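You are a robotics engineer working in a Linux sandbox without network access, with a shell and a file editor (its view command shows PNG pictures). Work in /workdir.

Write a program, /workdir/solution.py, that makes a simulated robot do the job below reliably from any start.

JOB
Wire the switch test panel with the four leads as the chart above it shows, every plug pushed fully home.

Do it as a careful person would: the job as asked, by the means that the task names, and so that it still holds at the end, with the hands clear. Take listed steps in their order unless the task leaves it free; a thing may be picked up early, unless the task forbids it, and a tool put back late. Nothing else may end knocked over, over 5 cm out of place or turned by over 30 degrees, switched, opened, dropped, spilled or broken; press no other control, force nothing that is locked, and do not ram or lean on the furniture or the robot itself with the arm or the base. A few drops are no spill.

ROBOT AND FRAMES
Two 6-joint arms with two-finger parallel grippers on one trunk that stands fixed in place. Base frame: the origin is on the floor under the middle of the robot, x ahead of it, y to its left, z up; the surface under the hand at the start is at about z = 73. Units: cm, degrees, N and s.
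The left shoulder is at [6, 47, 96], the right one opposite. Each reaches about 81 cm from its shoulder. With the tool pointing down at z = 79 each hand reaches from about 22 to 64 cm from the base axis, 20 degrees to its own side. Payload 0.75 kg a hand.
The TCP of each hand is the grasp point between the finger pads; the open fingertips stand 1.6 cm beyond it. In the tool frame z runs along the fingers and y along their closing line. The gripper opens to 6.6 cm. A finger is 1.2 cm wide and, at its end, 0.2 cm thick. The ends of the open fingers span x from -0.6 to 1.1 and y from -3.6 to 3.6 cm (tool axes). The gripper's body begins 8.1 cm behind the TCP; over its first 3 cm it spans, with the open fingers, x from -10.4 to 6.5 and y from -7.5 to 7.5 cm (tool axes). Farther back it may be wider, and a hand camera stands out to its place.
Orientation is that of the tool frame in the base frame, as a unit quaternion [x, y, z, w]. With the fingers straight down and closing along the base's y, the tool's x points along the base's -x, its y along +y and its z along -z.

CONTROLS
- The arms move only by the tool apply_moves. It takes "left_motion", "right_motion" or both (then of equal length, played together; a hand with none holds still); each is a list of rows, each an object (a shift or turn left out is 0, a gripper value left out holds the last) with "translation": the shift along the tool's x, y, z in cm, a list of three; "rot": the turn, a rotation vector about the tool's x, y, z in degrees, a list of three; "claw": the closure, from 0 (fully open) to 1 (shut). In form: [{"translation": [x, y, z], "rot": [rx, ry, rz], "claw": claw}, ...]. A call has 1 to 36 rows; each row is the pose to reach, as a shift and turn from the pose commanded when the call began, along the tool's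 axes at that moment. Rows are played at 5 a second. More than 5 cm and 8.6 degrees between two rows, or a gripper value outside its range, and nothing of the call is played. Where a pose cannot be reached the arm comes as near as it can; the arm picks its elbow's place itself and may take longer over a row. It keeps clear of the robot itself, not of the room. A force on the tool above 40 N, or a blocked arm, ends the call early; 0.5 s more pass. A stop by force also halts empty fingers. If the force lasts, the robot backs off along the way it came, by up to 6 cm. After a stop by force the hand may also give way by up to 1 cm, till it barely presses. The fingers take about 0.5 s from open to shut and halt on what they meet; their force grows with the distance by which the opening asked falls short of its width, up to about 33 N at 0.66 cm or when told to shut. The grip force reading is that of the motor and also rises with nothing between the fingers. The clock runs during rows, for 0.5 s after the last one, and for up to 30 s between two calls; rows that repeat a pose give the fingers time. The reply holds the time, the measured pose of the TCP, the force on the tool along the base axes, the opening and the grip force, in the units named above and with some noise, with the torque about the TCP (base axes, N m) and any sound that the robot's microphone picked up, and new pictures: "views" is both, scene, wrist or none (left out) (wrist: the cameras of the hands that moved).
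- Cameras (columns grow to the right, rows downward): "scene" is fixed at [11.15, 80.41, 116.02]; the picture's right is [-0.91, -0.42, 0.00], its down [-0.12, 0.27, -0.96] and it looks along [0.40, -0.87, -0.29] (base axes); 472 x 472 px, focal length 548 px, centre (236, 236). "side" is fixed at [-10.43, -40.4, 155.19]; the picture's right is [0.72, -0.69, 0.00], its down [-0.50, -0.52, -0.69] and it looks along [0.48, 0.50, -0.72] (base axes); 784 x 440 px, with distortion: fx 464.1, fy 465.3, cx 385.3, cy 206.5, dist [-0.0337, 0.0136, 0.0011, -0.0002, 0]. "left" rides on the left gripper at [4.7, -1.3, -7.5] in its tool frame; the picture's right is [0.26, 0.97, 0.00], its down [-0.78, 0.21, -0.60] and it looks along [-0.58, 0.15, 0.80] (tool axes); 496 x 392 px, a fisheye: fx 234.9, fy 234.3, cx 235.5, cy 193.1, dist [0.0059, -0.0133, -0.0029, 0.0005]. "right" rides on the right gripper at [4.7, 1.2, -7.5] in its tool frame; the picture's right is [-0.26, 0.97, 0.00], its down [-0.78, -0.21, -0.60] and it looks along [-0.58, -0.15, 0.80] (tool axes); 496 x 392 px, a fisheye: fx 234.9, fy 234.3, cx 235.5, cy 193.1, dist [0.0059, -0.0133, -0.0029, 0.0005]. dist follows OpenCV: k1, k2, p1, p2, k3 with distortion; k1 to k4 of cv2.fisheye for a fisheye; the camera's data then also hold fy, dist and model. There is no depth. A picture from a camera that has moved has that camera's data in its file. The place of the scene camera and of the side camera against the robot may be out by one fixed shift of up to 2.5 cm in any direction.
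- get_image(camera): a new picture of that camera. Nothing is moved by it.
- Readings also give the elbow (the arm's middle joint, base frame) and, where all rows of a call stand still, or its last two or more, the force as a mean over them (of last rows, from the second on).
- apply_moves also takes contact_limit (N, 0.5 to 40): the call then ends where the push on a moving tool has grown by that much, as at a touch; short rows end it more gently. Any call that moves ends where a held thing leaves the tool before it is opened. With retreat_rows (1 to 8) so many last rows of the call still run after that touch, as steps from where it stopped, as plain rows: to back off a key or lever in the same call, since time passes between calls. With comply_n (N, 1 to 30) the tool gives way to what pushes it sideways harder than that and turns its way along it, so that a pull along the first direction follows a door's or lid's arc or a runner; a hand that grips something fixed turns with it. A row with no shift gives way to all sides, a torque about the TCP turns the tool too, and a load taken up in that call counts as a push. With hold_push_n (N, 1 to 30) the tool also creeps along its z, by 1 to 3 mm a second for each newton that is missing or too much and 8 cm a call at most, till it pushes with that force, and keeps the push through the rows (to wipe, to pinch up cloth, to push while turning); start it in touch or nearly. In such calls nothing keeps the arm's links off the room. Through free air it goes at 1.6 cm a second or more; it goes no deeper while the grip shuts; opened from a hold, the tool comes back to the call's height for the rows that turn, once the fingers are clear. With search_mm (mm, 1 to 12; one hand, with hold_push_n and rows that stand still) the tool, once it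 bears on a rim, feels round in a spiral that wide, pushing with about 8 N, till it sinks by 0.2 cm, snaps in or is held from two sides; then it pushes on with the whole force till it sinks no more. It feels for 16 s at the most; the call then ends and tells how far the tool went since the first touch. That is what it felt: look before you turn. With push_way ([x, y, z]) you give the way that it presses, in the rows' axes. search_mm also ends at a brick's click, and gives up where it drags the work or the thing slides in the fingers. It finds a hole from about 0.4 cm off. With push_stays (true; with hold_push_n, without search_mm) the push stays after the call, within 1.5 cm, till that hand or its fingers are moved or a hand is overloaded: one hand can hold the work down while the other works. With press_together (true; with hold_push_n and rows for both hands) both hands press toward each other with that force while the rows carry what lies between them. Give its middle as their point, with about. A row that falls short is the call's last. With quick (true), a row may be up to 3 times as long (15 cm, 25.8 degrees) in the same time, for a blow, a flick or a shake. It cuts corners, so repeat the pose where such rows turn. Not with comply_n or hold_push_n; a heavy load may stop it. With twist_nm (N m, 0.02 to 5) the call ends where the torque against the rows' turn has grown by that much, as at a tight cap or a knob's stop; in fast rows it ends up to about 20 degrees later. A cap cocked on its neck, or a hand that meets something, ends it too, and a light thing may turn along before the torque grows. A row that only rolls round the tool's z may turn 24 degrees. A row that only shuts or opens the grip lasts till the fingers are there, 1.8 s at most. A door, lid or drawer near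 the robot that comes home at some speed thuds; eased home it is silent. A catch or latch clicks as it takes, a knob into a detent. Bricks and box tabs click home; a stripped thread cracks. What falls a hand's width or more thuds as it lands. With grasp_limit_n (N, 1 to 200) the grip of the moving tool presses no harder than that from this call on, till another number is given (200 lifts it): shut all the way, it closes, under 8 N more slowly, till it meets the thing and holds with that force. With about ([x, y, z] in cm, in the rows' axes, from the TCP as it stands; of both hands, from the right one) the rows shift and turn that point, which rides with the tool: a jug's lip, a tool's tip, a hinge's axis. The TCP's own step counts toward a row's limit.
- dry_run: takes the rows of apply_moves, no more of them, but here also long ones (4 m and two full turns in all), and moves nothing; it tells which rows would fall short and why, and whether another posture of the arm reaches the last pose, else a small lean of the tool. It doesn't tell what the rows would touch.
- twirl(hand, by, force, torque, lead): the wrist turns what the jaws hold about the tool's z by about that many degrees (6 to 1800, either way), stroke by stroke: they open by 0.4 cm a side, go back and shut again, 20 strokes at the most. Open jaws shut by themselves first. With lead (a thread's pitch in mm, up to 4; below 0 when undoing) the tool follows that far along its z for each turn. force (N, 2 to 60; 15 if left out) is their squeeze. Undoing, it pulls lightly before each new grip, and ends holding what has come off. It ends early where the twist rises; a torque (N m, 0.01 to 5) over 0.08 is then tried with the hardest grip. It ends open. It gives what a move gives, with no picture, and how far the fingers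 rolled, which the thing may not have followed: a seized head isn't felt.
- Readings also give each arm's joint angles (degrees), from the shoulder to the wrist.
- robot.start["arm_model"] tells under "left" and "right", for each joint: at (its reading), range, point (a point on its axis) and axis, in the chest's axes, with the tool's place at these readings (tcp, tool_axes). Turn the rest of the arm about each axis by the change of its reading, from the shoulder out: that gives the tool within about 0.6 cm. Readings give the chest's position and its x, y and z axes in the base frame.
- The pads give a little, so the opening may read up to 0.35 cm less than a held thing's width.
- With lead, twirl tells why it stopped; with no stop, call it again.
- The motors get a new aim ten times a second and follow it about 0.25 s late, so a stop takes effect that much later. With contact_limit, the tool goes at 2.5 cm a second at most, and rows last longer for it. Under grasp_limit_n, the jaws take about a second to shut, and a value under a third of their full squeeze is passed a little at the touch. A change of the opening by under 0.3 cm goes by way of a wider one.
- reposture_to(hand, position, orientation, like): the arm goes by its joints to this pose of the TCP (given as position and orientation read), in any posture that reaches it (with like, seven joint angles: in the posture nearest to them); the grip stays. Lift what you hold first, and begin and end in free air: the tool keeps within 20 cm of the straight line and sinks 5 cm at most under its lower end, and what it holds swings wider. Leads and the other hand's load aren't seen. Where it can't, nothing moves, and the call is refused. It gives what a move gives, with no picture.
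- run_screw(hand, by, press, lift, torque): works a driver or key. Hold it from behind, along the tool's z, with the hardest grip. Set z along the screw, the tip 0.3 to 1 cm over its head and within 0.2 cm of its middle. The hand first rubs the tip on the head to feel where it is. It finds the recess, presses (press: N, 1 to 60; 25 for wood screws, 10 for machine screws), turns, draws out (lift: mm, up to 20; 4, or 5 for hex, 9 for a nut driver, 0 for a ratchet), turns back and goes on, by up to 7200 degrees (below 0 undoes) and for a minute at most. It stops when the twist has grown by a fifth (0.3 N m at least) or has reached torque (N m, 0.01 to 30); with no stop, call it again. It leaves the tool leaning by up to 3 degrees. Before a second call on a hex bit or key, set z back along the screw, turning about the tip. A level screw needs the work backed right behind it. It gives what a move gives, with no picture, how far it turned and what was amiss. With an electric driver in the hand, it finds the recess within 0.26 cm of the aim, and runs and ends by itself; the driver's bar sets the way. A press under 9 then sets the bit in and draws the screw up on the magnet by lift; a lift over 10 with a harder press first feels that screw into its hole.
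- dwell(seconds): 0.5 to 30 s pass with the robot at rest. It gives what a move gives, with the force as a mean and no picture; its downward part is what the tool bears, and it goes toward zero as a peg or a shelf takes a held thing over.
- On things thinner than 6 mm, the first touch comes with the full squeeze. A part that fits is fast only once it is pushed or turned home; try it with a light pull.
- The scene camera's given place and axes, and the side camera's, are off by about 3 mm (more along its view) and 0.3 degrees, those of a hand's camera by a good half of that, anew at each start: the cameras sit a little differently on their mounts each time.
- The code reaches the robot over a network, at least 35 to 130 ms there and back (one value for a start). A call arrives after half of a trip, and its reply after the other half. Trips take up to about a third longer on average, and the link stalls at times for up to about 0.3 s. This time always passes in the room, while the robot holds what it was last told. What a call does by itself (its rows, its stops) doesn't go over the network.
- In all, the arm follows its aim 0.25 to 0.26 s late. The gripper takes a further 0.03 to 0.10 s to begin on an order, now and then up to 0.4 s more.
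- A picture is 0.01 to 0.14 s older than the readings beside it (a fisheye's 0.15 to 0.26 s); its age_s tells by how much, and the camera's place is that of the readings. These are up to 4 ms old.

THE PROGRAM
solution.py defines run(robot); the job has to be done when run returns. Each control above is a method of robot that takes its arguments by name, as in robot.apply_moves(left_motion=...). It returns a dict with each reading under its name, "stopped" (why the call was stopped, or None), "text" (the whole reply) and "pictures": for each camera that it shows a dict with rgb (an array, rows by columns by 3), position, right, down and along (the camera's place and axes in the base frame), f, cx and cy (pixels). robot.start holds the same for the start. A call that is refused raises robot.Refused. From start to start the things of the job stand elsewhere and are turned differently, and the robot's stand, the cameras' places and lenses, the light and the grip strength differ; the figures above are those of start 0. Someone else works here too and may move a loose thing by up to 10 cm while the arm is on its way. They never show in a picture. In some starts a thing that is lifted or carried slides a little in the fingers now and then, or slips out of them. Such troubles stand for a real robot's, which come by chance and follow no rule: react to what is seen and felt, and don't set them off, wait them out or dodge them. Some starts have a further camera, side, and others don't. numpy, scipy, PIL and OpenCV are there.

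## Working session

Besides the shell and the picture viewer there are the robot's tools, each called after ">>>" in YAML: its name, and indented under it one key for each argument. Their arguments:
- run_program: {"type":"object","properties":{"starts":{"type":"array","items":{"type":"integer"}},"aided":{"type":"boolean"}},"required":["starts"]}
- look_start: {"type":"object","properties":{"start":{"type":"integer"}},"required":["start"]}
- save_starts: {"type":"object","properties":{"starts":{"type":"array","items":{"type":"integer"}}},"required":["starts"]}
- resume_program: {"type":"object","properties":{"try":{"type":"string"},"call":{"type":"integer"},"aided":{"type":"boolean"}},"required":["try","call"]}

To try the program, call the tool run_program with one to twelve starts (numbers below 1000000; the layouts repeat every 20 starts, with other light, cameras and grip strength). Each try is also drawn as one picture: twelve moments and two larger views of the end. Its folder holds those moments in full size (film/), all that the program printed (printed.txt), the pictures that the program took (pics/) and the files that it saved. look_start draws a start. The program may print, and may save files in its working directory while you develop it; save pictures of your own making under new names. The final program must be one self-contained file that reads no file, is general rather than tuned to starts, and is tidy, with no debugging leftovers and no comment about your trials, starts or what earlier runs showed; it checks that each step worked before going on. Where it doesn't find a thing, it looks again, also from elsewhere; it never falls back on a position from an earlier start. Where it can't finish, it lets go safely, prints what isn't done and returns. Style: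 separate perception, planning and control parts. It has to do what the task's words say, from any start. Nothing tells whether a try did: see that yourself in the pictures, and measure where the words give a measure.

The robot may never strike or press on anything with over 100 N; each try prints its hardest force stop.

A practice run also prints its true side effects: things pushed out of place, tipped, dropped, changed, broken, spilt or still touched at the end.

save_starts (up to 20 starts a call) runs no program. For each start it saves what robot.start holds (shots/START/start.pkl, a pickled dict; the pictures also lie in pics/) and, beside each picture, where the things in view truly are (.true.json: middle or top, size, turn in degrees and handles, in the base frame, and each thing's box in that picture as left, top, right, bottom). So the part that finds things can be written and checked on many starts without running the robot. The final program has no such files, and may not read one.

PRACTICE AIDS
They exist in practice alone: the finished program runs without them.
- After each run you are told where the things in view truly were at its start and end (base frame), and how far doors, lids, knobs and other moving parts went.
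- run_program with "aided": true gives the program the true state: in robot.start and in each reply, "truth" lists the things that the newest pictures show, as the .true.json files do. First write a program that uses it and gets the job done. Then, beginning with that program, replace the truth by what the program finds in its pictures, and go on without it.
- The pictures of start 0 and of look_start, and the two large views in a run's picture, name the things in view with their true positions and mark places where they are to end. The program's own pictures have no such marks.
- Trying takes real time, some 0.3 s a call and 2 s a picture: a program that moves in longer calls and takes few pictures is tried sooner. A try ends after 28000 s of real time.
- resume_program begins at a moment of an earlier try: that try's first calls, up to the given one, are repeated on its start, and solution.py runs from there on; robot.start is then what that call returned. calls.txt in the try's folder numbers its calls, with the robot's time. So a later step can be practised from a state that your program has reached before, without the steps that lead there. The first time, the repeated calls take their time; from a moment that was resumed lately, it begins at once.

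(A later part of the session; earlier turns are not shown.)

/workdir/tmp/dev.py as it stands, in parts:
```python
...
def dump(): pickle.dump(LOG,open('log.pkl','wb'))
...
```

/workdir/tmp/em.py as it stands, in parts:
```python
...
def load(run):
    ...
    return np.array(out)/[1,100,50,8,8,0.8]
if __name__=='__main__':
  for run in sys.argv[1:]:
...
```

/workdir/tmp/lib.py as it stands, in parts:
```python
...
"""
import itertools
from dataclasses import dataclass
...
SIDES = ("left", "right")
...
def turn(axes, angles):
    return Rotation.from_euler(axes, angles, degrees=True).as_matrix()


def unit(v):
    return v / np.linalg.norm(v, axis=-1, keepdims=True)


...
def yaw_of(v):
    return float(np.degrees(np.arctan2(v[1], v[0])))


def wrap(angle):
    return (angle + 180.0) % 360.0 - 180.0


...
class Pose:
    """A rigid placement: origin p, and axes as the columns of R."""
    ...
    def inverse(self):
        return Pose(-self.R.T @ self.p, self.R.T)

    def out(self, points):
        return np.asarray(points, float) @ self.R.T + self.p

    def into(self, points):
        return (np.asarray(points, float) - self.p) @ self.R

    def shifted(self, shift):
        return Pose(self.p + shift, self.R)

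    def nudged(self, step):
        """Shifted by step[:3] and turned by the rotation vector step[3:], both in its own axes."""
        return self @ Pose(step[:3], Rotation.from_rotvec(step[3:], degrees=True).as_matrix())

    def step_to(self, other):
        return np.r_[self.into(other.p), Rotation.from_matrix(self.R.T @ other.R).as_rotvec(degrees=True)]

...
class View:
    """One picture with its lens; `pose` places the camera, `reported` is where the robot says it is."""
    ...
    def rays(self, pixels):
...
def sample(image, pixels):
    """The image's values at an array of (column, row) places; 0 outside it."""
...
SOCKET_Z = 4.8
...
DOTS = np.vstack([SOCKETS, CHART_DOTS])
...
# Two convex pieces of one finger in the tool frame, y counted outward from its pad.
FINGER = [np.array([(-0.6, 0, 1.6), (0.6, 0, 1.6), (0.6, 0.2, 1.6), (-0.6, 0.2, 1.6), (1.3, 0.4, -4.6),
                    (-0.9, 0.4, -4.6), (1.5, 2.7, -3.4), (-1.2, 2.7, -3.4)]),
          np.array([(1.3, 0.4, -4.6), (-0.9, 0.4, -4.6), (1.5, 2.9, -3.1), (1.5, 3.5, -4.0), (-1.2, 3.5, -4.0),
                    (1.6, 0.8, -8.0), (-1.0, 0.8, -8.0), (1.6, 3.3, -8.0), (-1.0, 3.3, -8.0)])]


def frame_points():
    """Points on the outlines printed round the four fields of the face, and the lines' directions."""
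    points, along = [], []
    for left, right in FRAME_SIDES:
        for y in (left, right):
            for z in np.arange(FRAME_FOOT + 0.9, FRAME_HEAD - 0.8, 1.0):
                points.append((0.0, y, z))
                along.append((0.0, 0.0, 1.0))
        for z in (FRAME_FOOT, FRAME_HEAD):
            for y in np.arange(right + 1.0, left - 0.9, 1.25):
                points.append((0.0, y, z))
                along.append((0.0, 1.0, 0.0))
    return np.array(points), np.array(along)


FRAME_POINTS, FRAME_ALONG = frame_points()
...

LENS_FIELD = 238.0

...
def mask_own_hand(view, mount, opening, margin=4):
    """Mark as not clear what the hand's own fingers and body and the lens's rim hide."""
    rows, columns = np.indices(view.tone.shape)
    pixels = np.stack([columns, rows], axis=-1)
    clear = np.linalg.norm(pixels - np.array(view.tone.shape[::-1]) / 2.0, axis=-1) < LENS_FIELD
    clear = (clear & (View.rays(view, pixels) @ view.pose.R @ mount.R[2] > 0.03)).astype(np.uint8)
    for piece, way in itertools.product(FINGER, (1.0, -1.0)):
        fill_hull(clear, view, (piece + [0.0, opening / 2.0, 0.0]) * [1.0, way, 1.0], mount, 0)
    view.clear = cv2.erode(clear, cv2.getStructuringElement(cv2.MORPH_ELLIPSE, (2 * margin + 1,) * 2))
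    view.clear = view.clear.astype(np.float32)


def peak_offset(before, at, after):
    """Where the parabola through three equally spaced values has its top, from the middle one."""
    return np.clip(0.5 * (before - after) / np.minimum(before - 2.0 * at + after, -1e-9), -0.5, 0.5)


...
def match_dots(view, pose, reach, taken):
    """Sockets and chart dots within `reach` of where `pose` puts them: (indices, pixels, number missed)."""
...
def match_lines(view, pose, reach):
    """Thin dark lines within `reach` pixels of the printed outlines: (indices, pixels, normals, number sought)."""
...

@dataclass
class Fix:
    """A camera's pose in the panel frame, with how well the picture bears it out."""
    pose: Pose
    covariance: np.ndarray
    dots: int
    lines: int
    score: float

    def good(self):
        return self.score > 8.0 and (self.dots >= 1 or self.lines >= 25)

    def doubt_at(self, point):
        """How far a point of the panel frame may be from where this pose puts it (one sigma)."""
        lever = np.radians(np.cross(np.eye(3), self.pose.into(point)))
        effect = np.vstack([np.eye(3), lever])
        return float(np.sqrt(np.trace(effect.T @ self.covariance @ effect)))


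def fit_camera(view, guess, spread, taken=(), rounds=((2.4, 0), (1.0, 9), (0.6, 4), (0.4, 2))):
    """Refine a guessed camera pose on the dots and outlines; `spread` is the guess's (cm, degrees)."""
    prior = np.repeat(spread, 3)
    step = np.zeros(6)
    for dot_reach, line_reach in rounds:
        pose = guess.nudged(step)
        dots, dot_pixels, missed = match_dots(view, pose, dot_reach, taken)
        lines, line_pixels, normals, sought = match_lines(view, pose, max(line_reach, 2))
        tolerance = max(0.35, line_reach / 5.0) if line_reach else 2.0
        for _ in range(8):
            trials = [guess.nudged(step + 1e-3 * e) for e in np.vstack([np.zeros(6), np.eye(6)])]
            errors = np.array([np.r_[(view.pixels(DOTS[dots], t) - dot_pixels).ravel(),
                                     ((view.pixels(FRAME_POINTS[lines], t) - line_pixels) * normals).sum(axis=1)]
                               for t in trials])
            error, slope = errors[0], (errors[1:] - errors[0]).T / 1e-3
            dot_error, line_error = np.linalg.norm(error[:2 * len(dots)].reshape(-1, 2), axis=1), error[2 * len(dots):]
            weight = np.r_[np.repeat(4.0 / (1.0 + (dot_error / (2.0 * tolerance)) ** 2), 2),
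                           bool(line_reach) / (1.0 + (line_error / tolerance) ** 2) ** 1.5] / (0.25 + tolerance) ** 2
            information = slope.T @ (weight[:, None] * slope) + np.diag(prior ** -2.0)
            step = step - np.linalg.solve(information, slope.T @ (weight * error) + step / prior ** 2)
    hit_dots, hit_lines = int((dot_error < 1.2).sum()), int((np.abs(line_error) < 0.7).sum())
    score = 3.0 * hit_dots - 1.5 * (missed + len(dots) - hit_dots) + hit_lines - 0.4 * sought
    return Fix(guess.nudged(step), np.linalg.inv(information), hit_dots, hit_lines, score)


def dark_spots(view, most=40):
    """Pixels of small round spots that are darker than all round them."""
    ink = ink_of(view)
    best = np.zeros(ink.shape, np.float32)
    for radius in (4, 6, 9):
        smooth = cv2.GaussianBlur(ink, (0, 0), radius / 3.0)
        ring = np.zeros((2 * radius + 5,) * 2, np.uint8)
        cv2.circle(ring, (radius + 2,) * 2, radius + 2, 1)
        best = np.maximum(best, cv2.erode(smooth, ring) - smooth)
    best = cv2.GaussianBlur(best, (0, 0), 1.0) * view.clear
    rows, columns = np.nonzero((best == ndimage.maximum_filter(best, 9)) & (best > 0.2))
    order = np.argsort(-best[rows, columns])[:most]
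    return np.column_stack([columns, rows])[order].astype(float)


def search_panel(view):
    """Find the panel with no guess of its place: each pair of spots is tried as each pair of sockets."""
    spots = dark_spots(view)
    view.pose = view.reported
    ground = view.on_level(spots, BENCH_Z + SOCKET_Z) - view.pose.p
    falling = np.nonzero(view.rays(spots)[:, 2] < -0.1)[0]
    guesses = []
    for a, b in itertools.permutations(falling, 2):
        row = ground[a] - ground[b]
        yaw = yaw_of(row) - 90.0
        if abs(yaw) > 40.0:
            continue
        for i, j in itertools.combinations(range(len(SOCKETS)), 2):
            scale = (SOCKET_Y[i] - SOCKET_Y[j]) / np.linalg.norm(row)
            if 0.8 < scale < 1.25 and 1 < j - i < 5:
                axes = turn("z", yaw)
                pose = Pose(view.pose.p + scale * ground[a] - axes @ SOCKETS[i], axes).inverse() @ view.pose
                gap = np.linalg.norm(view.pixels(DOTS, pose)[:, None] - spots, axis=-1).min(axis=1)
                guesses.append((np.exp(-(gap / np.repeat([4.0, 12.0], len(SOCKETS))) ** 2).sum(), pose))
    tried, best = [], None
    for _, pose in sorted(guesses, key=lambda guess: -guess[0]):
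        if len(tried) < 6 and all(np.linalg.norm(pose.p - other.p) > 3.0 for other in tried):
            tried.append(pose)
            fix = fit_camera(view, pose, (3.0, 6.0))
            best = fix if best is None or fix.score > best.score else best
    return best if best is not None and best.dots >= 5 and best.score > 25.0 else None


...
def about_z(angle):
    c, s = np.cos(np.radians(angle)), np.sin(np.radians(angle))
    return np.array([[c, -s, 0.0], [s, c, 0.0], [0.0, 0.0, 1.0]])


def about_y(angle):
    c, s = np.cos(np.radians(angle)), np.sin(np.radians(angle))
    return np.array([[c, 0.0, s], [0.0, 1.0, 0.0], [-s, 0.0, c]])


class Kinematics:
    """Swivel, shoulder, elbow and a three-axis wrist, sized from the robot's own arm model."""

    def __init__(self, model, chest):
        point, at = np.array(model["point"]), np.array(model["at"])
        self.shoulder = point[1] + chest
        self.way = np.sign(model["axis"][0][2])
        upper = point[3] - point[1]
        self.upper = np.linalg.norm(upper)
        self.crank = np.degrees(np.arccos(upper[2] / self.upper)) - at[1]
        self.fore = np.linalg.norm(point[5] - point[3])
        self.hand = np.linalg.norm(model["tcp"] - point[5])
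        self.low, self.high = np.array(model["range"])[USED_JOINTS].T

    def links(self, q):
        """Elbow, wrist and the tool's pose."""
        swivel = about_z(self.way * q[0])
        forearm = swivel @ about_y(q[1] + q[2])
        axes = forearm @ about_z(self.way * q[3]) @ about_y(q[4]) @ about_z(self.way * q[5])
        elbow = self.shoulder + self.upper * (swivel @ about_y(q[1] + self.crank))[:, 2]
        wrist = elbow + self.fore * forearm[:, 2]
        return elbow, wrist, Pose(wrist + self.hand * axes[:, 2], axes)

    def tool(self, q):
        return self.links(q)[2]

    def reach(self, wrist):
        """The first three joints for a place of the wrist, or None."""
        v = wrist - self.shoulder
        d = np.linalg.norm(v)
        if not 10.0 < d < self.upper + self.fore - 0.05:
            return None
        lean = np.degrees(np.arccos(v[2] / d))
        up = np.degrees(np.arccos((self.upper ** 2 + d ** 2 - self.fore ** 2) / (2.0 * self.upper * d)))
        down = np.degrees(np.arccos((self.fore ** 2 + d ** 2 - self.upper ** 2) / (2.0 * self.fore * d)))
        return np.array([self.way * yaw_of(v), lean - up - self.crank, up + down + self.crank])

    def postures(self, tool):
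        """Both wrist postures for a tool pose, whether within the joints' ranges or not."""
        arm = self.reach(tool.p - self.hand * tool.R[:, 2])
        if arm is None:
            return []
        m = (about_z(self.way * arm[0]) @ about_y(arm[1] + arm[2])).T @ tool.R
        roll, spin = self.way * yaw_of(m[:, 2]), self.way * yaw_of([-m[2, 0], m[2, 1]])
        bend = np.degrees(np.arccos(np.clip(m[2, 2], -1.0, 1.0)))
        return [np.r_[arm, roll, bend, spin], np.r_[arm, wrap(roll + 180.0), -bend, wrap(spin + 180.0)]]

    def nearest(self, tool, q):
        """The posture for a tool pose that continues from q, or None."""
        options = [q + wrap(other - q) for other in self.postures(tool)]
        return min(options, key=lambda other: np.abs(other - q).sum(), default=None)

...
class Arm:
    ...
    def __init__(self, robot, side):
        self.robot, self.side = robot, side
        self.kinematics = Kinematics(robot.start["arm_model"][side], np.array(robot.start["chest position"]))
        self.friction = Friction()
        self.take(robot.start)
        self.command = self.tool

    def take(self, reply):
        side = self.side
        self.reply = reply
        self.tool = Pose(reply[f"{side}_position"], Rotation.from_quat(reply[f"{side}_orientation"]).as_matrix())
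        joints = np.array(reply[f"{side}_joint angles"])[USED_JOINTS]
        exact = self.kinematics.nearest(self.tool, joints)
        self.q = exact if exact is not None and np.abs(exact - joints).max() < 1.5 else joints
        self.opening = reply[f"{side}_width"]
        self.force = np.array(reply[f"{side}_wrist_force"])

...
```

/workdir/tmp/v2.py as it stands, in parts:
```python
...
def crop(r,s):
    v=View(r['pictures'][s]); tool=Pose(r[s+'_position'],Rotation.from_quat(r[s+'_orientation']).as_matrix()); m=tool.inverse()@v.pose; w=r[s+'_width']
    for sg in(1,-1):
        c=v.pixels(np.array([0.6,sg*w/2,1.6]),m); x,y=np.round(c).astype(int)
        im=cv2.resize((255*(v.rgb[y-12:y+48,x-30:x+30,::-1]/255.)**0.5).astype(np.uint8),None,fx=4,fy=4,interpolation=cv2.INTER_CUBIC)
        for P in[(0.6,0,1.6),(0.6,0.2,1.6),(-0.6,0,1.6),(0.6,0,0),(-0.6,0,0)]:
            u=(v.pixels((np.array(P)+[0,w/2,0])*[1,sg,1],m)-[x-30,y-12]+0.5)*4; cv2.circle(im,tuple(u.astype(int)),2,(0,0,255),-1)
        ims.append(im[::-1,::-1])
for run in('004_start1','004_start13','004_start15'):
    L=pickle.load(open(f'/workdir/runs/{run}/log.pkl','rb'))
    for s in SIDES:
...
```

View /workdir/tmp/z.png

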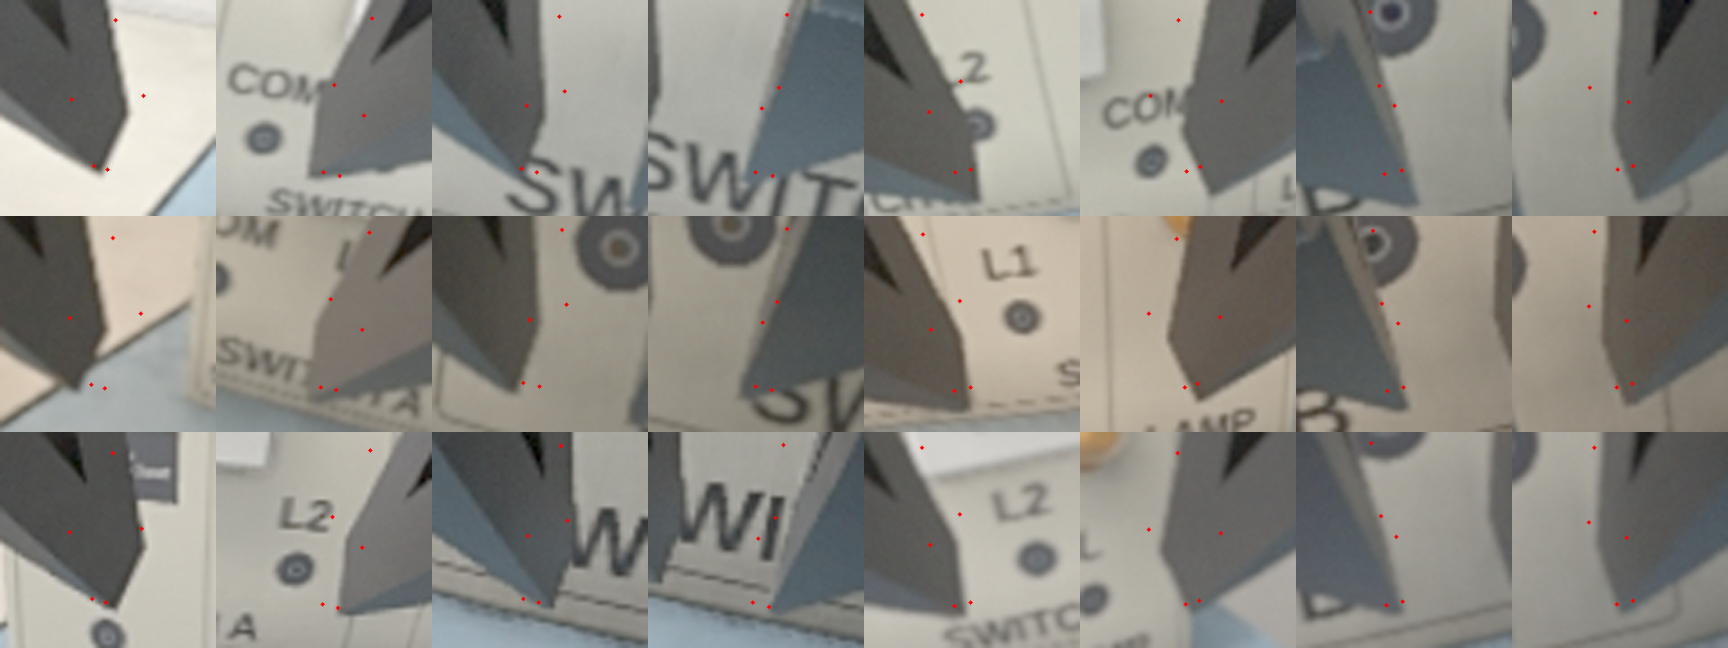

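```bash
cd /workdir; python3 - <<'E'
import re
s=open('src/a_geometry.py').read()
s+='''def climb(score, start, steps, rounds=4, span=2):
    """Maximise score(rows of parameters) on grids that close in on the best place."""
    best, steps = np.array(start, float), np.array(steps, float)
    grid = np.array(list(itertools.product(range(-span, span + 1), repeat=len(best))), float)
    for _ in range(rounds):
        trials = best + grid * steps
        values = score(trials)
        best, steps = trials[np.argmax(values)], steps / 2.0
    return best, float(values.max())


'''
open('src/a_geometry.py','w').write(s)
s=open('src/b_model.py').read()
s=s.replace('''(1.3, 0.4, -4.6),
                    (-0.9, 0.4, -4.6),''','''(1.3, 0.3, -4.6),
                    (-1.2, 0.1, -4.6),''').replace("[(1.3, 0.4, -4.6), (-0.9, 0.4, -4.6),","[(1.3, 0.3, -4.6), (-1.2, 0.1, -4.6),").replace("(-1.0, 0.8, -8.0)","(-1.2, 0.2, -8.0)")
s=s.replace('''

def frame_points''','''# The outline of a fingertip as its hand's camera sees it: outer edge, the end, inner edge.
FINGERTIP = np.array([(0.95, 1.15, -0.4), (0.6, 0.1, 1.6), (-0.6, 0.1, 1.6), (-0.7, 0.2, -0.4)])


def frame_points''')
open('src/b_model.py','w').write(s)

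s=open('src/c_panel.py').read()
s=s.replace('LENS_FIELD = 238.0','LENS_FIELD = 245.0').replace("View.rays(view, pixels)","view.rays(pixels)")
s=s.replace('''def peak_offset''','''def fit_mount(views, mount, opening):
    """Shift a hand camera's mount so that the open fingertips fall on their outlines in the pictures."""
    share = np.linspace(0.15, 0.85, 8)[:, None]
    edge = np.vstack([a + share * (b - a) for a, b in zip(FINGERTIP, FINGERTIP[1:])])
    points, normals = [], []
    for way in (1.0, -1.0):
        points.append((edge + [0.0, opening / 2.0, 0.0]) * [1.0, way, 1.0])
        pixels = views[0].pixels(points[-1], mount).reshape(3, -1, 2)
        normal = np.repeat(unit(pixels[:, -1] - pixels[:, 0])[:, ::-1] * [1.0, -1.0], len(share), axis=0)
        outward = pixels.reshape(-1, 2) - pixels.mean(axis=(0, 1))
        normals.append(normal * np.sign((normal * outward).sum(axis=1))[:, None])
    points, normals = np.vstack(points), np.vstack(normals)

    def contrast(shifts):
        pixels = views[0].pixels(points - shifts[:, None], mount)
        steps = [sample(view.tone, pixels + normals) - sample(view.tone, pixels - normals) for view in views]
        return np.tanh(np.array(steps) / 0.6).mean(axis=(0, 2)) - 0.05 * (shifts ** 2).sum(axis=1)

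    rough, _ = climb(contrast, np.zeros(3), [0.08] * 3, rounds=1, span=7)
    shift, strength = climb(contrast, rough, [0.05] * 3, rounds=3)
    return mount.shifted(shift), strength


def peak_offset''')
a=s.index('def fit_camera'); b=s.index('def dark_spots')
s=s[:a]+'''def pixel_errors(view, guess, step, points, pixels):
    """How far points fall from their pixels for the pose guess.nudged(step), and the slopes of that."""
    errors = np.array([view.pixels(points, guess.nudged(step + 1e-3 * e)) - pixels
                       for e in np.vstack([np.zeros(6), np.eye(6)])])
    return errors[0], np.moveaxis(errors[1:] - errors[0], 0, -1) / 1e-3


def agreed_step(view, guess, prior, reach, taken):
    """The correction of a rough camera pose that most of the dots found near their places agree on."""
    dots, pixels, _ = match_dots(view, guess, reach, taken)
    error, slope = pixel_errors(view, guess, np.zeros(6), DOTS[dots], pixels)
    best, least = np.zeros(6), 3.0 * len(dots)
    for count in (1, 2, 3):
        for some in itertools.combinations(range(len(dots)), count):
            rows = slope[list(some)].reshape(-1, 6)
            step = -np.linalg.solve(rows.T @ rows + prior, rows.T @ error[list(some)].ravel())
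            cost = np.minimum(((error + slope @ step) ** 2).sum(axis=1) / 3.0, 3.0).sum() + 0.3 * step @ prior @ step
            if cost < least:
                best, least = step, cost
    return best


def fit_camera(view, guess, covariance, taken=()):
    """Refine a guessed camera pose, known to within `covariance`, on the dots and the outlines."""
    prior = np.linalg.inv(covariance)
    doubt = Fix(guess, covariance).doubt_at([0.0, guess.p[1], SOCKET_Z])
    step = agreed_step(view, guess, prior, np.clip(1.5 * doubt, 0.8, 2.4), taken)
    for dot_reach, line_reach in ((0.9, 8), (0.6, 4), (0.4, 2)):
        pose = guess.nudged(step)
        dots, dot_pixels, missed = match_dots(view, pose, dot_reach, taken)
        lines, line_pixels, normals, sought = match_lines(view, pose, line_reach)
        points, pixels = np.vstack([DOTS[dots], FRAME_POINTS[lines]]), np.vstack([dot_pixels, line_pixels])
        tolerance, count = line_reach / 5.0, len(dots)
        for _ in range(6):
            error, slope = pixel_errors(view, guess, step, points, pixels)
            dot_error, line_error = np.linalg.norm(error[:count], axis=1), (error[count:] * normals).sum(axis=1)
            slope = np.vstack([slope[:count].reshape(-1, 6), np.einsum("nij,ni->nj", slope[count:], normals)])
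            weight = np.r_[np.repeat(4.0 / (1.0 + (dot_error / (2.0 * tolerance)) ** 2), 2),
                           1.0 / (1.0 + (line_error / tolerance) ** 2) ** 1.5] / (0.25 + tolerance) ** 2
            information = slope.T @ (weight[:, None] * slope) + prior
            pull = slope.T @ (weight * np.r_[error[:count].ravel(), line_error]) + prior @ step
            step = step - np.linalg.solve(information, pull)
    hit_dots, hit_lines = int((dot_error < 1.2).sum()), int((np.abs(line_error) < 0.7).sum())
    score = 3.0 * hit_dots - 1.5 * (missed + count - hit_dots) + hit_lines - 0.4 * sought
    return Fix(guess.nudged(step), np.linalg.inv(information), hit_dots, hit_lines, score)


'''+s[b:]
s=s.replace("fit_camera(view, pose, (3.0, 6.0))","fit_camera(view, pose, spread(2.0, 5.0))")
s=s.replace('''    dots: int
    lines: int
    score: float
''','''    dots: int = 0
    lines: int = 0
    score: float = 0.0
''').replace('''@dataclass
class Fix''','''def spread(cm, degrees):
    return np.diag(np.repeat([cm, degrees], 3) ** 2.0)


@dataclass
class Fix''')
open('src/c_panel.py','w').write(s)

s=open('src/f_kinematics.py').read()
s=s.replace('''    """Swivel, shoulder, elbow and a three-axis wrist, sized from the robot's own arm model."""
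''','''    """Swivel, shoulder, elbow and a three-axis wrist, sized from the robot's own arm model.

    As made it gives the poses that the robot reads; `placed` makes one for true poses in the panel frame.
    """
''')
s=s.replace('''.T

    def links(self, q):
        """Elbow, wrist and the tool's pose."""
''','''.T
        self.base, self.offsets, self.tip = Pose(), np.zeros(6), Pose()

    def placed(self, base, offsets, tip):
        other = copy.copy(self)
        other.base, other.offsets, other.tip = base, offsets, tip
        return other

    def links(self, q):
        """Elbow, wrist and the tool's pose."""
        q = q + self.offsets
''')
s=s.replace("return elbow, wrist, Pose(wrist + self.hand * axes[:, 2], axes)","return self.base.out(elbow), self.base.out(wrist), self.base @ Pose(wrist + self.hand * axes[:, 2], axes) @ self.tip")
s=s.replace("v = wrist - self.shoulder","v = self.base.into(wrist) - self.shoulder")
s=s.replace("return np.array([self.way * yaw_of(v), lean - up - self.crank, up + down + self.crank])","return np.array([self.way * yaw_of(v), lean - up - self.crank, up + down + self.crank]) - self.offsets[:3]")
a=s.index("        arm = self.reach(tool.p"); b=s.index("    def nearest")
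s=s[:a]+'''        flange = tool @ self.tip.inverse()
        arm = self.reach(flange.p - self.hand * flange.R[:, 2])
        if arm is None:
            return []
        swivel, shoulder, elbow = arm + self.offsets[:3]
        m = (self.base.R @ about_z(self.way * swivel) @ about_y(shoulder + elbow)).T @ flange.R
        roll, spin = self.way * yaw_of(m[:, 2]), self.way * yaw_of([-m[2, 0], m[2, 1]])
        bend = np.degrees(np.arccos(np.clip(m[2, 2], -1.0, 1.0)))
        return [np.r_[arm, wrap(np.array(wrist) - self.offsets[3:])]
                for wrist in ([roll, bend, spin], [roll + 180.0, -bend, spin + 180.0])]

'''+s[b:]
open('src/f_kinematics.py','w').write(s)
s=open('src/a_geometry.py').read().replace("import itertools","import copy\nimport itertools"); open('src/a_geometry.py','w').write(s)
E
cat > src/g_calibration.py <<'E'
class Calibration:
    """A Kalman filter for the panel's place and, for each arm, its joints' errors and its camera's seat."""

    def __init__(self, kinematics, mounts, panel):
        self.kinematics, self.mounts = kinematics, mounts
        self.state = np.r_[panel.p, yaw_of(panel.R[:, 0]), np.zeros(24)]
        arm = [1.5, 1.0, 1.0, 3.0, 3.0, 3.0, 0.25, 0.25, 0.25, 0.4, 0.4, 0.4]
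        self.covariance = np.diag(np.r_[4.0, 4.0, 3.0, 8.0, arm, arm] ** 2.0)
        self.last_q = {}

    @staticmethod
    def part(side):
        return 4 + 12 * SIDES.index(side) + np.arange(12)

    def model(self, side, state=None):
        """Kinematics whose tool is the side's camera, in the panel frame."""
        state = self.state if state is None else state
        own = state[self.part(side)]
        base = Pose(state[:3], about_z(state[3])).inverse()
        return self.kinematics[side].placed(base, own[:6], self.mounts[side].nudged(own[6:]))

    def expect(self, side, q):
        """The camera's pose at a posture, and its slopes by the state."""
        pose = self.model(side).tool(q)
        slope = np.zeros((6, len(self.state)))
        for index in np.r_[np.arange(4), self.part(side)]:
            state = self.state + 1e-3 * np.eye(len(self.state))[index]
            slope[:, index] = pose.step_to(self.model(side, state).tool(q)) / 1e-3
        return pose, slope

    def predict(self, side, q):
        """The camera's pose at a new posture and its covariance.  Play in the joints shifts as they turn."""
        joints = self.part(side)[:6]
        travel = np.abs(q - self.last_q.get(side, q))
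        self.covariance[joints, joints] += travel * [2e-4, 4e-4, 4e-4, 2e-3, 2e-3, 2e-3]
        self.last_q[side] = q
        pose, slope = self.expect(side, q)
        return pose, slope @ self.covariance @ slope.T

    def update(self, side, q, fix):
        prior = self.state
        for _ in range(3):
            pose, slope = self.expect(side, q)
            noise = fix.covariance + spread(0.06, 0.15)
            gain = self.covariance @ slope.T @ np.linalg.inv(slope @ self.covariance @ slope.T + noise)
            self.state = prior + gain @ (pose.step_to(fix.pose) + slope @ (self.state - prior))
        self.covariance = self.covariance - gain @ slope @ self.covariance


E
cat src/[a-z]_*.py > tmp/lib.py; cd tmp; cat > t2.py <<'E'
import pickle,sys,time
from lib import *
import lib
np.set_printoptions(precision=2,suppress=True,linewidth=200)
def rv(R): return Rotation.from_matrix(R).as_rotvec(degrees=True)
def toolof(r,s): return Pose(r[s+'_position'],Rotation.from_quat(r[s+'_orientation']).as_matrix())
if __name__=='__main__':
    S=[]
    for n in range(20):
        r=pickle.load(open(f'/workdir/shots/{n}/start.pkl','rb'))
        for s in SIDES:
            v=View(r['pictures'][s]); S.append(([v],toolof(r,s).inverse()@v.pose,r[s+'_width'],s))
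    for run in('004_start1','004_start13','004_start15'):
        L=pickle.load(open(f'/workdir/runs/{run}/log.pkl','rb'))
        for s in SIDES:
            for tags in(('s0','s1'),('s2','s3'),('m',),('k',)):
                R=[l[4] for l in L if l[0] in tags and l[1]==s]; V=[View(r['pictures'][s]) for r in R]
                m0=toolof(R[0],s).inverse()@V[0].pose; m,st=fit_mount(V,m0,R[0][s+'_width']); print(run,s,tags,m.p-m0.p,round(st,2),m0.p)
                if tags[0]=='s0': S+= [(V,m0,R[0][s+'_width'],s)]*3
    for it in range(3):
        M=[fit_mount(*a[:3]) for a in S]; sh=np.array([m[0].p-a[1].p for m,a in zip(M,S)]); sides=np.array([a[3]=='left' for a in S])
        print('mean',sh[sides].mean(0),sh[~sides].mean(0),'sd',sh.std(0),'strength',np.mean([m[1] for m in M]),np.min([m[1] for m in M]))
        F=lib.FINGERTIP
        def total():
            t=0
            share=np.linspace(0.15,0.85,8)[:,None]; edge=np.vstack([a+share*(b-a) for a,b in zip(F,F[1:])])
            for (V,m0,w,s),(m,_) in zip(S,M):
                for way in(1,-1):
                    px=V[0].pixels((edge+[0,w/2,0])*[1,way,1],m); p3=px.reshape(3,-1,2); n=np.repeat(unit(p3[:,-1]-p3[:,0])[:,::-1]*[1,-1],8,axis=0); n*=np.sign((n*(px-px.mean(0))).sum(1))[:,None]
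                    t+=np.tanh((sample(V[0].tone,px+n)-sample(V[0].tone,px-n))/0.6).mean()
            return t
        for rep in range(2):
          for i,j in((0,0),(0,1),(1,1),(2,0),(2,1),(3,1),(3,0)):
            o=F[i,j]; vals=[]
            for d in np.arange(-.12,.121,.03): F[i,j]=o+d; vals.append(total())
            F[i,j]=o+np.arange(-.12,.121,.03)[np.argmax(vals)]
        print(F.tolist())
E
python3 t2.py
```

```text
004_start1 left ('s0', 's1') [ 0.06 -0.2  -0.55] 0.82 [ 4.7  -1.29 -7.57]
004_start1 left ('s2', 's3') [ 0.   -0.22 -0.48] 0.78 [ 4.74 -1.29 -7.58]
004_start1 left ('m',) [ 0.17 -0.24 -0.73] 0.68 [ 4.68 -1.28 -7.54]
004_start1 left ('k',) [ 0.16 -0.21 -0.73] 0.63 [ 4.68 -1.3  -7.58]
004_start1 right ('s0', 's1') [-0.39  0.12 -0.16] 0.75 [ 4.64  1.24 -7.59]
004_start1 right ('s2', 's3') [-0.42  0.16 -0.13] 0.79 [ 4.69  1.2  -7.58]
004_start1 right ('m',) [-0.2   0.19 -0.73] 0.52 [ 4.68  1.21 -7.51]
004_start1 right ('k',) [-0.17  0.21 -0.73] 0.43 [ 4.65  1.23 -7.55]
004_start13 left ('s0', 's1') [-0.18 -0.2  -0.01] 0.61 [ 4.67 -1.19 -7.59]
004_start13 left ('s2', 's3') [-0.23 -0.19 -0.01] 0.67 [ 4.72 -1.2  -7.6 ]
004_start13 left ('m',) [-0.07 -0.16 -0.29] 0.59 [ 4.66 -1.21 -7.56]
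004_start13 left ('k',) [-0.04 -0.19 -0.32] 0.49 [ 4.67 -1.22 -7.6 ]
004_start13 right ('s0', 's1') [-0.25  0.02 -0.21] 0.8 [ 4.75  1.28 -7.57]
004_start13 right ('s2', 's3') [-0.32  0.07 -0.13] 0.53 [ 4.79  1.28 -7.56]
004_start13 right ('m',) [-0.02  0.1  -0.65] 0.67 [ 4.74  1.27 -7.62]
004_start13 right ('k',) [-0.    0.08 -0.69] 0.49 [ 4.73  1.27 -7.61]
004_start15 left ('s0', 's1') [ 0.    0.14 -0.25] 0.8 [ 4.7  -1.27 -7.6 ]
004_start15 left ('s2', 's3') [ 0.01  0.19 -0.25] 0.84 [ 4.7  -1.3  -7.59]
004_start15 left ('m',) [ 0.22  0.15 -0.72] 0.66 [ 4.68 -1.3  -7.57]
004_start15 left ('k',) [ 0.08  0.22 -0.42] 0.55 [ 4.71 -1.31 -7.57]
004_start15 right ('s0', 's1') [-0.08 -0.01 -0.15] 0.77 [ 4.61  1.27 -7.53]
004_start15 right ('s2', 's3') [-0.08 -0.02 -0.08] 0.63 [ 4.63  1.25 -7.57]
004_start15 right ('m',) [ 0.06  0.05 -0.57] 0.52 [ 4.66  1.23 -7.51]
004_start15 right ('k',) [ 0.12  0.02 -0.69] 0.44 [ 4.65  1.27 -7.52]
mean [-0.13 -0.03 -0.27] [-0.19  0.05 -0.21] sd [0.17 0.13 0.16] strength 0.7051142646483717 0.4234273570919037
[[0.95, 1.18, -0.4], [0.6, 0.13, 1.6], [-0.51, 0.1, 1.6], [-0.73, 0.11000000000000001, -0.4]]
mean [-0.14 -0.03 -0.24] [-0.19  0.04 -0.22] sd [0.17 0.12 0.15] strength 0.7500826645433492 0.42464091437339785
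[[0.95, 1.21, -0.4], [0.6, 0.1, 1.6], [-0.48, 0.1, 1.6], [-0.73, 0.11000000000000001, -0.4]]
mean [-0.14 -0.03 -0.23] [-0.19  0.04 -0.19] sd [0.17 0.12 0.16] strength 0.7546454507199648 0.42895673726081845
[[0.95, 1.21, -0.4], [0.6, 0.1, 1.6], [-0.44999999999999996, 0.1, 1.6], [-0.76, 0.11000000000000001, -0.4]]
```

```bash
cd /workdir; python3 - <<'E'
s=open('src/b_model.py').read()
s=s.replace("[(0.95, 1.15, -0.4), (0.6, 0.1, 1.6), (-0.6, 0.1, 1.6), (-0.7, 0.2, -0.4)]","[(1.19, 1.17, -0.4), (0.85, 0.06, 1.6), (-0.22, 0.06, 1.6), (-0.5, 0.07, -0.4)]")
s=s.replace("(-0.6, 0, 1.6), (0.6, 0, 1.6), (0.6, 0.2, 1.6), (-0.6, 0.2, 1.6)","(-0.3, 0, 1.6), (0.85, 0, 1.6), (0.85, 0.2, 1.6), (-0.3, 0.2, 1.6)").replace("(1.5, 2.7, -3.4)","(1.7, 2.7, -3.4)").replace("(1.5, 2.9, -3.1), (1.5, 3.5, -4.0)","(1.7, 2.9, -3.1), (1.7, 3.5, -4.0)")
open('src/b_model.py','w').write(s)
E
cat src/[a-z]_*.py > tmp/lib.py; cd tmp; sed -i 's/for it in range(3)/for it in range(1)/' t2.py; python3 t2.py | tail -10; cat > t3.py <<'E'
import pickle,sys,time
from lib import *
from t2 import toolof,rv
def replay(run,verbose=False):
    L=pickle.load(open(f'/workdir/runs/{run}/log.pkl','rb')); st=L[0][4]
    K={s:Kinematics(st['arm_model'][s],np.array(st['chest position'])) for s in SIDES}
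    nom={s:toolof(st,s).inverse()@View(st['pictures'][s]).pose for s in SIDES}
    mounts={s:fit_mount([View(l[4]['pictures'][s]) for l in L if l[0] in('s0','s1','s2') and l[1]==s],nom[s],6.6)[0] for s in SIDES}
    C=None; out=[]; E=[]
    for tag,side,kw,_,r in L[1:]:
        if side not in r['pictures']: continue
        v=View(r['pictures'][side]); mask_own_hand(v,mounts[side],r[side+'_width'])
        q=K[side].nearest(toolof(r,side),np.delete(r[side+'_joint angles'],2))
        if C is None or side not in C.last_q:
            f=search_panel(v)
            if C is None: C=Calibration(K,mounts,v.reported@f.pose.inverse())
            pose,cov=C.predict(side,q)
        else:
            pose,cov=C.predict(side,q); f=fit_camera(v,pose,4*cov+spread(0.3,0.7)); E.append(pose.step_to(f.pose))
        if verbose or not f.good(): print(run,tag,side,pose.step_to(f.pose),np.sqrt(np.diag(cov)),f.dots,f.lines,round(f.score),q[3:])
        if f.good(): C.update(side,q,f)
        v.pose=f.pose if f.good() else pose; out.append((tag,side,v,r))
    print(run,'rms',np.sqrt(np.mean(np.square(E),0)),'max',np.abs(E).max(0),'\n',C.state)
    return out,C
if __name__=='__main__':
    for run in sys.argv[1:]:
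        out,C=replay(run,run.endswith('15')); pickle.dump((out,C.state),open(f'/workdir/tmp/views_{run}.pkl','wb'))
E
python3 t3.py 004_start1 004_start13 004_start15 | cut -c1-190
```

```text
004_start15 left ('s0', 's1') [ 0.2   0.16 -0.13] 0.88 [ 4.7  -1.27 -7.6 ]
004_start15 left ('s2', 's3') [ 0.2   0.22 -0.13] 0.93 [ 4.7  -1.3  -7.59]
004_start15 left ('m',) [ 0.31  0.17 -0.38] 0.71 [ 4.68 -1.3  -7.57]
004_start15 left ('k',) [ 0.16  0.24 -0.07] 0.61 [ 4.71 -1.31 -7.57]
004_start15 right ('s0', 's1') [ 0.12 -0.04 -0.02] 0.82 [ 4.61  1.27 -7.53]
004_start15 right ('s2', 's3') [ 0.12 -0.05  0.04] 0.65 [ 4.63  1.25 -7.57]
004_start15 right ('m',) [ 0.11  0.   -0.06] 0.55 [ 4.66  1.23 -7.51]
004_start15 right ('k',) [ 0.15 -0.02 -0.22] 0.44 [ 4.65  1.27 -7.52]
mean [ 0.05 -0.01 -0.11] [ 0.01  0.02 -0.08] sd [0.17 0.12 0.16] strength 0.7586106634337327 0.4320611406707764
[[1.19, 1.17, -0.4], [0.85, 0.06, 1.6], [-0.22, 0.06, 1.6], [-0.5, 0.07, -0.4]]
004_start1 rms [0.06 0.07 0.04 0.16 0.11 0.14] max [0.22 0.14 0.09 0.35 0.27 0.35] 
 [54.96 -8.24 73.33 -0.44  2.16  0.12  0.2  -5.33 -1.9   1.05 -0.08 -0.01 -0.05 -0.05  0.13  0.09 -0.09  0.14 -0.32 -0.76  1.11 -1.67  0.23  0.07 -0.01  0.31 -0.12 -0.19]
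004_start13 rms [0.1  0.08 0.08 0.2  0.2  0.26] max [0.33 0.19 0.2  0.6  0.63 1.12] 
 [54.93  2.21 72.92  0.54 -1.8   0.25  0.27  3.88  1.42  2.66  0.1   0.01  0.19 -0.4  -0.01 -0.09  0.9   0.39 -0.14 -0.83 -1.32 -5.41 -0.14  0.04  0.08  0.31 -0.01 -0.1 ]
004_start15 s0 left [-1.38 -2.94 -1.3  -5.2   0.55  2.76] [5.72 3.69 4.51 2.77 7.96 4.97] 11 82 71 [-29.85  58.72  77.58]
004_start15 s1 left [ 0.12  0.03 -0.03  0.33  0.17  0.38] [0.23 0.18 0.19 0.6  0.41 0.4 ] 7 74 55 [-46.54  44.39  94.88]
004_start15 s2 left [ 0.04  0.15  0.03  0.1  -0.23 -0.23] [0.24 0.25 0.25 0.48 0.83 0.66] 8 70 60 [-0.07 82.04 52.03]
004_start15 s3 left [ 0.09 -0.01  0.06 -0.15  0.01  0.11] [0.15 0.22 0.12 0.26 0.27 0.26] 5 52 43 [ 0.48 74.38 35.82]
004_start15 h yellow plug left [-0.14  0.05  0.05 -0.18  0.15 -0.01] [0.18 0.15 0.2  0.51 0.41 0.43] 6 39 41 [ 13.95   9.9  -17.12]
004_start15 p yellow plug left [-0.48 -0.03 -0.22  0.7  -1.09 -1.2 ] [0.13 0.11 0.11 0.32 0.35 0.31] 8 37 45 [ -9.93 -22.54   5.58]
004_start15 h yellow plug left [-0.11 -0.05 -0.04  0.41  0.51 -0.08] [0.11 0.09 0.08 0.25 0.32 0.34] 8 57 56 [-28.4   10.89  37.6 ]
004_start15 p yellow plug left [-0.14  0.01  0.21 -0.53  0.47  0.34] [0.1  0.09 0.09 0.32 0.37 0.34] 7 56 53 [ 20.66 -22.47  -9.72]
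004_start15 h black plug left [-0.26  0.15  0.16 -0.3  -1.07 -0.85] [0.15 0.13 0.11 0.38 0.48 0.57] 5 36 32 [140.35 -38.45 -99.97]
004_start15 p black plug left [ 0.09 -0.09  0.03  0.05  0.22  0.08] [0.08 0.09 0.07 0.2  0.31 0.3 ] 5 46 42 [107.98 -32.55 -65.57]
004_start15 h black plug left [ 0.02 -0.14  0.04  0.   -0.56 -0.07] [0.09 0.09 0.08 0.27 0.29 0.32] 5 67 51 [ 144.38  -45.64 -100.67]
004_start15 p black plug left [ 0.01  0.02  0.   -0.03  0.2   0.04] [0.07 0.09 0.06 0.2  0.27 0.27] 5 66 52 [119.05 -38.89 -73.94]
004_start15 m left [-0.11  0.14  0.4  -0.35 -0.44 -0.83] [0.1  0.09 0.11 0.2  0.25 0.25] 1 30 9 [103.71 -26.8  -57.57]
004_start15 k left [ 0.29 -0.16 -0.16 -0.23  0.19  0.76] [0.1  0.08 0.07 0.16 0.19 0.19] 1 27 19 [100.68 -22.47 -61.24]
004_start15 m left [ 0.03 -0.09 -0.02 -0.04 -0.1   0.13] [0.08 0.07 0.07 0.2  0.27 0.24] 3 39 32 [124.42 -36.42 -73.63]
004_start15 k left [ 0.05 -0.05  0.04 -0.35 -0.05 -0.03] [0.08 0.09 0.06 0.14 0.18 0.18] 0 32 18 [123.1  -31.97 -78.27]
004_start15 m left [ 0.03 -0.05 -0.07  0.1  -0.11 -0.05] [0.07 0.07 0.06 0.18 0.2  0.17] 4 51 42 [130.77 -42.55 -79.39]
004_start15 k left [ 0.04  0.01  0.02 -0.21 -0.16  0.04] [0.08 0.08 0.05 0.13 0.17 0.17] 2 45 31 [132.06 -39.04 -86.24]
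004_start15 m left [ 0.04 -0.02 -0.04  0.11 -0.04  0.04] [0.06 0.06 0.06 0.16 0.18 0.16] 5 89 67 [136.4  -49.43 -86.05]
004_start15 k left [-0.01 -0.06  0.05 -0.42 -0.17 -0.08] [0.07 0.09 0.06 0.13 0.16 0.17] 2 71 44 [139.06 -48.04 -93.71]
004_start15 s0 right [ 1.14  0.8   3.02 -0.62 -0.97 -1.1 ] [1.11 1.11 1.59 2.71 3.7  3.52] 11 71 52 [-29.55  62.19  80.14]
004_start15 s1 right [ 0.34  0.19 -0.05 -0.1   0.05  0.08] [0.18 0.16 0.12 0.3  0.34 0.28] 11 66 57 [-43.21  49.99  93.36]
004_start15 s2 right [-0.15  0.1  -0.1   0.31  0.08 -0.34] [0.19 0.21 0.24 0.42 0.64 0.5 ] 8 53 46 [ 0.13 88.42 55.96]
004_start15 s3 right [-0.06 -0.07  0.14  0.14 -0.1  -0.31] [0.15 0.17 0.11 0.24 0.28 0.26] 3 52 37 [ 0.06 76.28 42.87]
004_start15 h red plug right [ 0.19  0.04 -0.05  0.19  0.16  0.36] [0.17 0.14 0.12 0.27 0.32 0.36] 4 54 42 [-25.71  34.1   48.06]
004_start15 p red plug right [ 0.08  0.05  0.01 -0.06  0.09 -0.03] [0.1  0.1  0.1  0.28 0.35 0.34] 4 38 32 [-63.96  21.02  86.82]
004_start15 h red plug right [ 0.01 -0.15  0.04  0.01 -0.1   0.01] [0.09 0.08 0.07 0.26 0.28 0.39] 5 39 26 [-23.21  29.06  40.83]
004_start15 p red plug right [ 0.    0.01  0.05 -0.17 -0.05 -0.01] [0.08 0.08 0.07 0.23 0.36 0.39] 3 44 22 [-76.08  15.35  94.27]
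004_start15 h blue plug right [ 0.11  0.11 -0.1   0.11  0.01  0.05] [0.12 0.08 0.11 0.36 0.31 0.27] 5 42 25 [-39.43  49.17  95.68]
004_start15 p blue plug right [ 0.28  0.15 -0.19  0.11 -0.24  0.05] [0.08 0.08 0.07 0.21 0.28 0.25] 6 44 35 [-60.69  45.1  118.84]
004_start15 h blue plug right [-0.05  0.02  0.02  0.2  -0.08 -0.09] [0.08 0.08 0.07 0.18 0.24 0.25] 4 68 43 [-43.56  42.08  98.58]
004_start15 p blue plug right [ 0.11  0.06 -0.04 -0.03 -0.05 -0.02] [0.08 0.08 0.06 0.18 0.31 0.27] 3 61 35 [-71.63  39.29 130.03]
004_start15 m right [ 0.01 -0.24 -0.04 -0.16 -0.27 -0.05] [0.07 0.07 0.07 0.18 0.23 0.23] 2 48 35 [-79.69  25.55 116.49]
004_start15 k right [ 0.02 -0.16 -0.02 -0.3  -0.21 -0.24] [0.08 0.08 0.06 0.15 0.17 0.18] 1 17 13 [-83.21  21.03 114.01]
004_start15 m right [-0.01  0.23 -0.   -0.57  0.27 -0.62] [0.07 0.07 0.07 0.19 0.26 0.22] 2 34 16 [-61.73  34.03 103.79]
004_start15 k right [ 0.16  0.4  -0.19 -0.01 -0.04  0.6 ] [0.08 0.09 0.06 0.14 0.18 0.19] 0 50 26 [-61.41  30.25  97.11]
004_start15 m right [ 0.03 -0.22  0.02  0.42 -0.36  0.01] [0.06 0.06 0.06 0.16 0.18 0.16] 4 58 46 [-57.43  38.5  100.33]
004_start15 k right [ 0.01 -0.23  0.03  0.04 -0.12  0.13] [0.07 0.09 0.06 0.14 0.17 0.19] 2 43 30 [-53.39  36.51  90.83]
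004_start15 m right [ 0.03  0.02  0.04  0.08 -0.06  0.1 ] [0.06 0.06 0.06 0.16 0.18 0.16] 4 82 59 [-49.21  45.79  92.15]
004_start15 k right [ 0.01 -0.12  0.01 -0.14 -0.09  0.01] [0.07 0.09 0.06 0.13 0.16 0.18] 2 47 32 [-47.25  43.7   84.52]
004_start15 rms [0.15 0.13 0.11 0.26 0.33 0.36] max [0.48 0.4  0.4  0.7  1.09 1.2 ] 
 [54.5   1.44 72.91 -0.82  2.73  0.64 -0.13 -6.13 -0.86 -2.59 -0.18 -0.11  0.17  0.34 -0.42 -0.18 -0.13  0.12  0.11 -1.18  2.92  2.77  0.15  0.02  0.09  0.39  0.    0.03]
```

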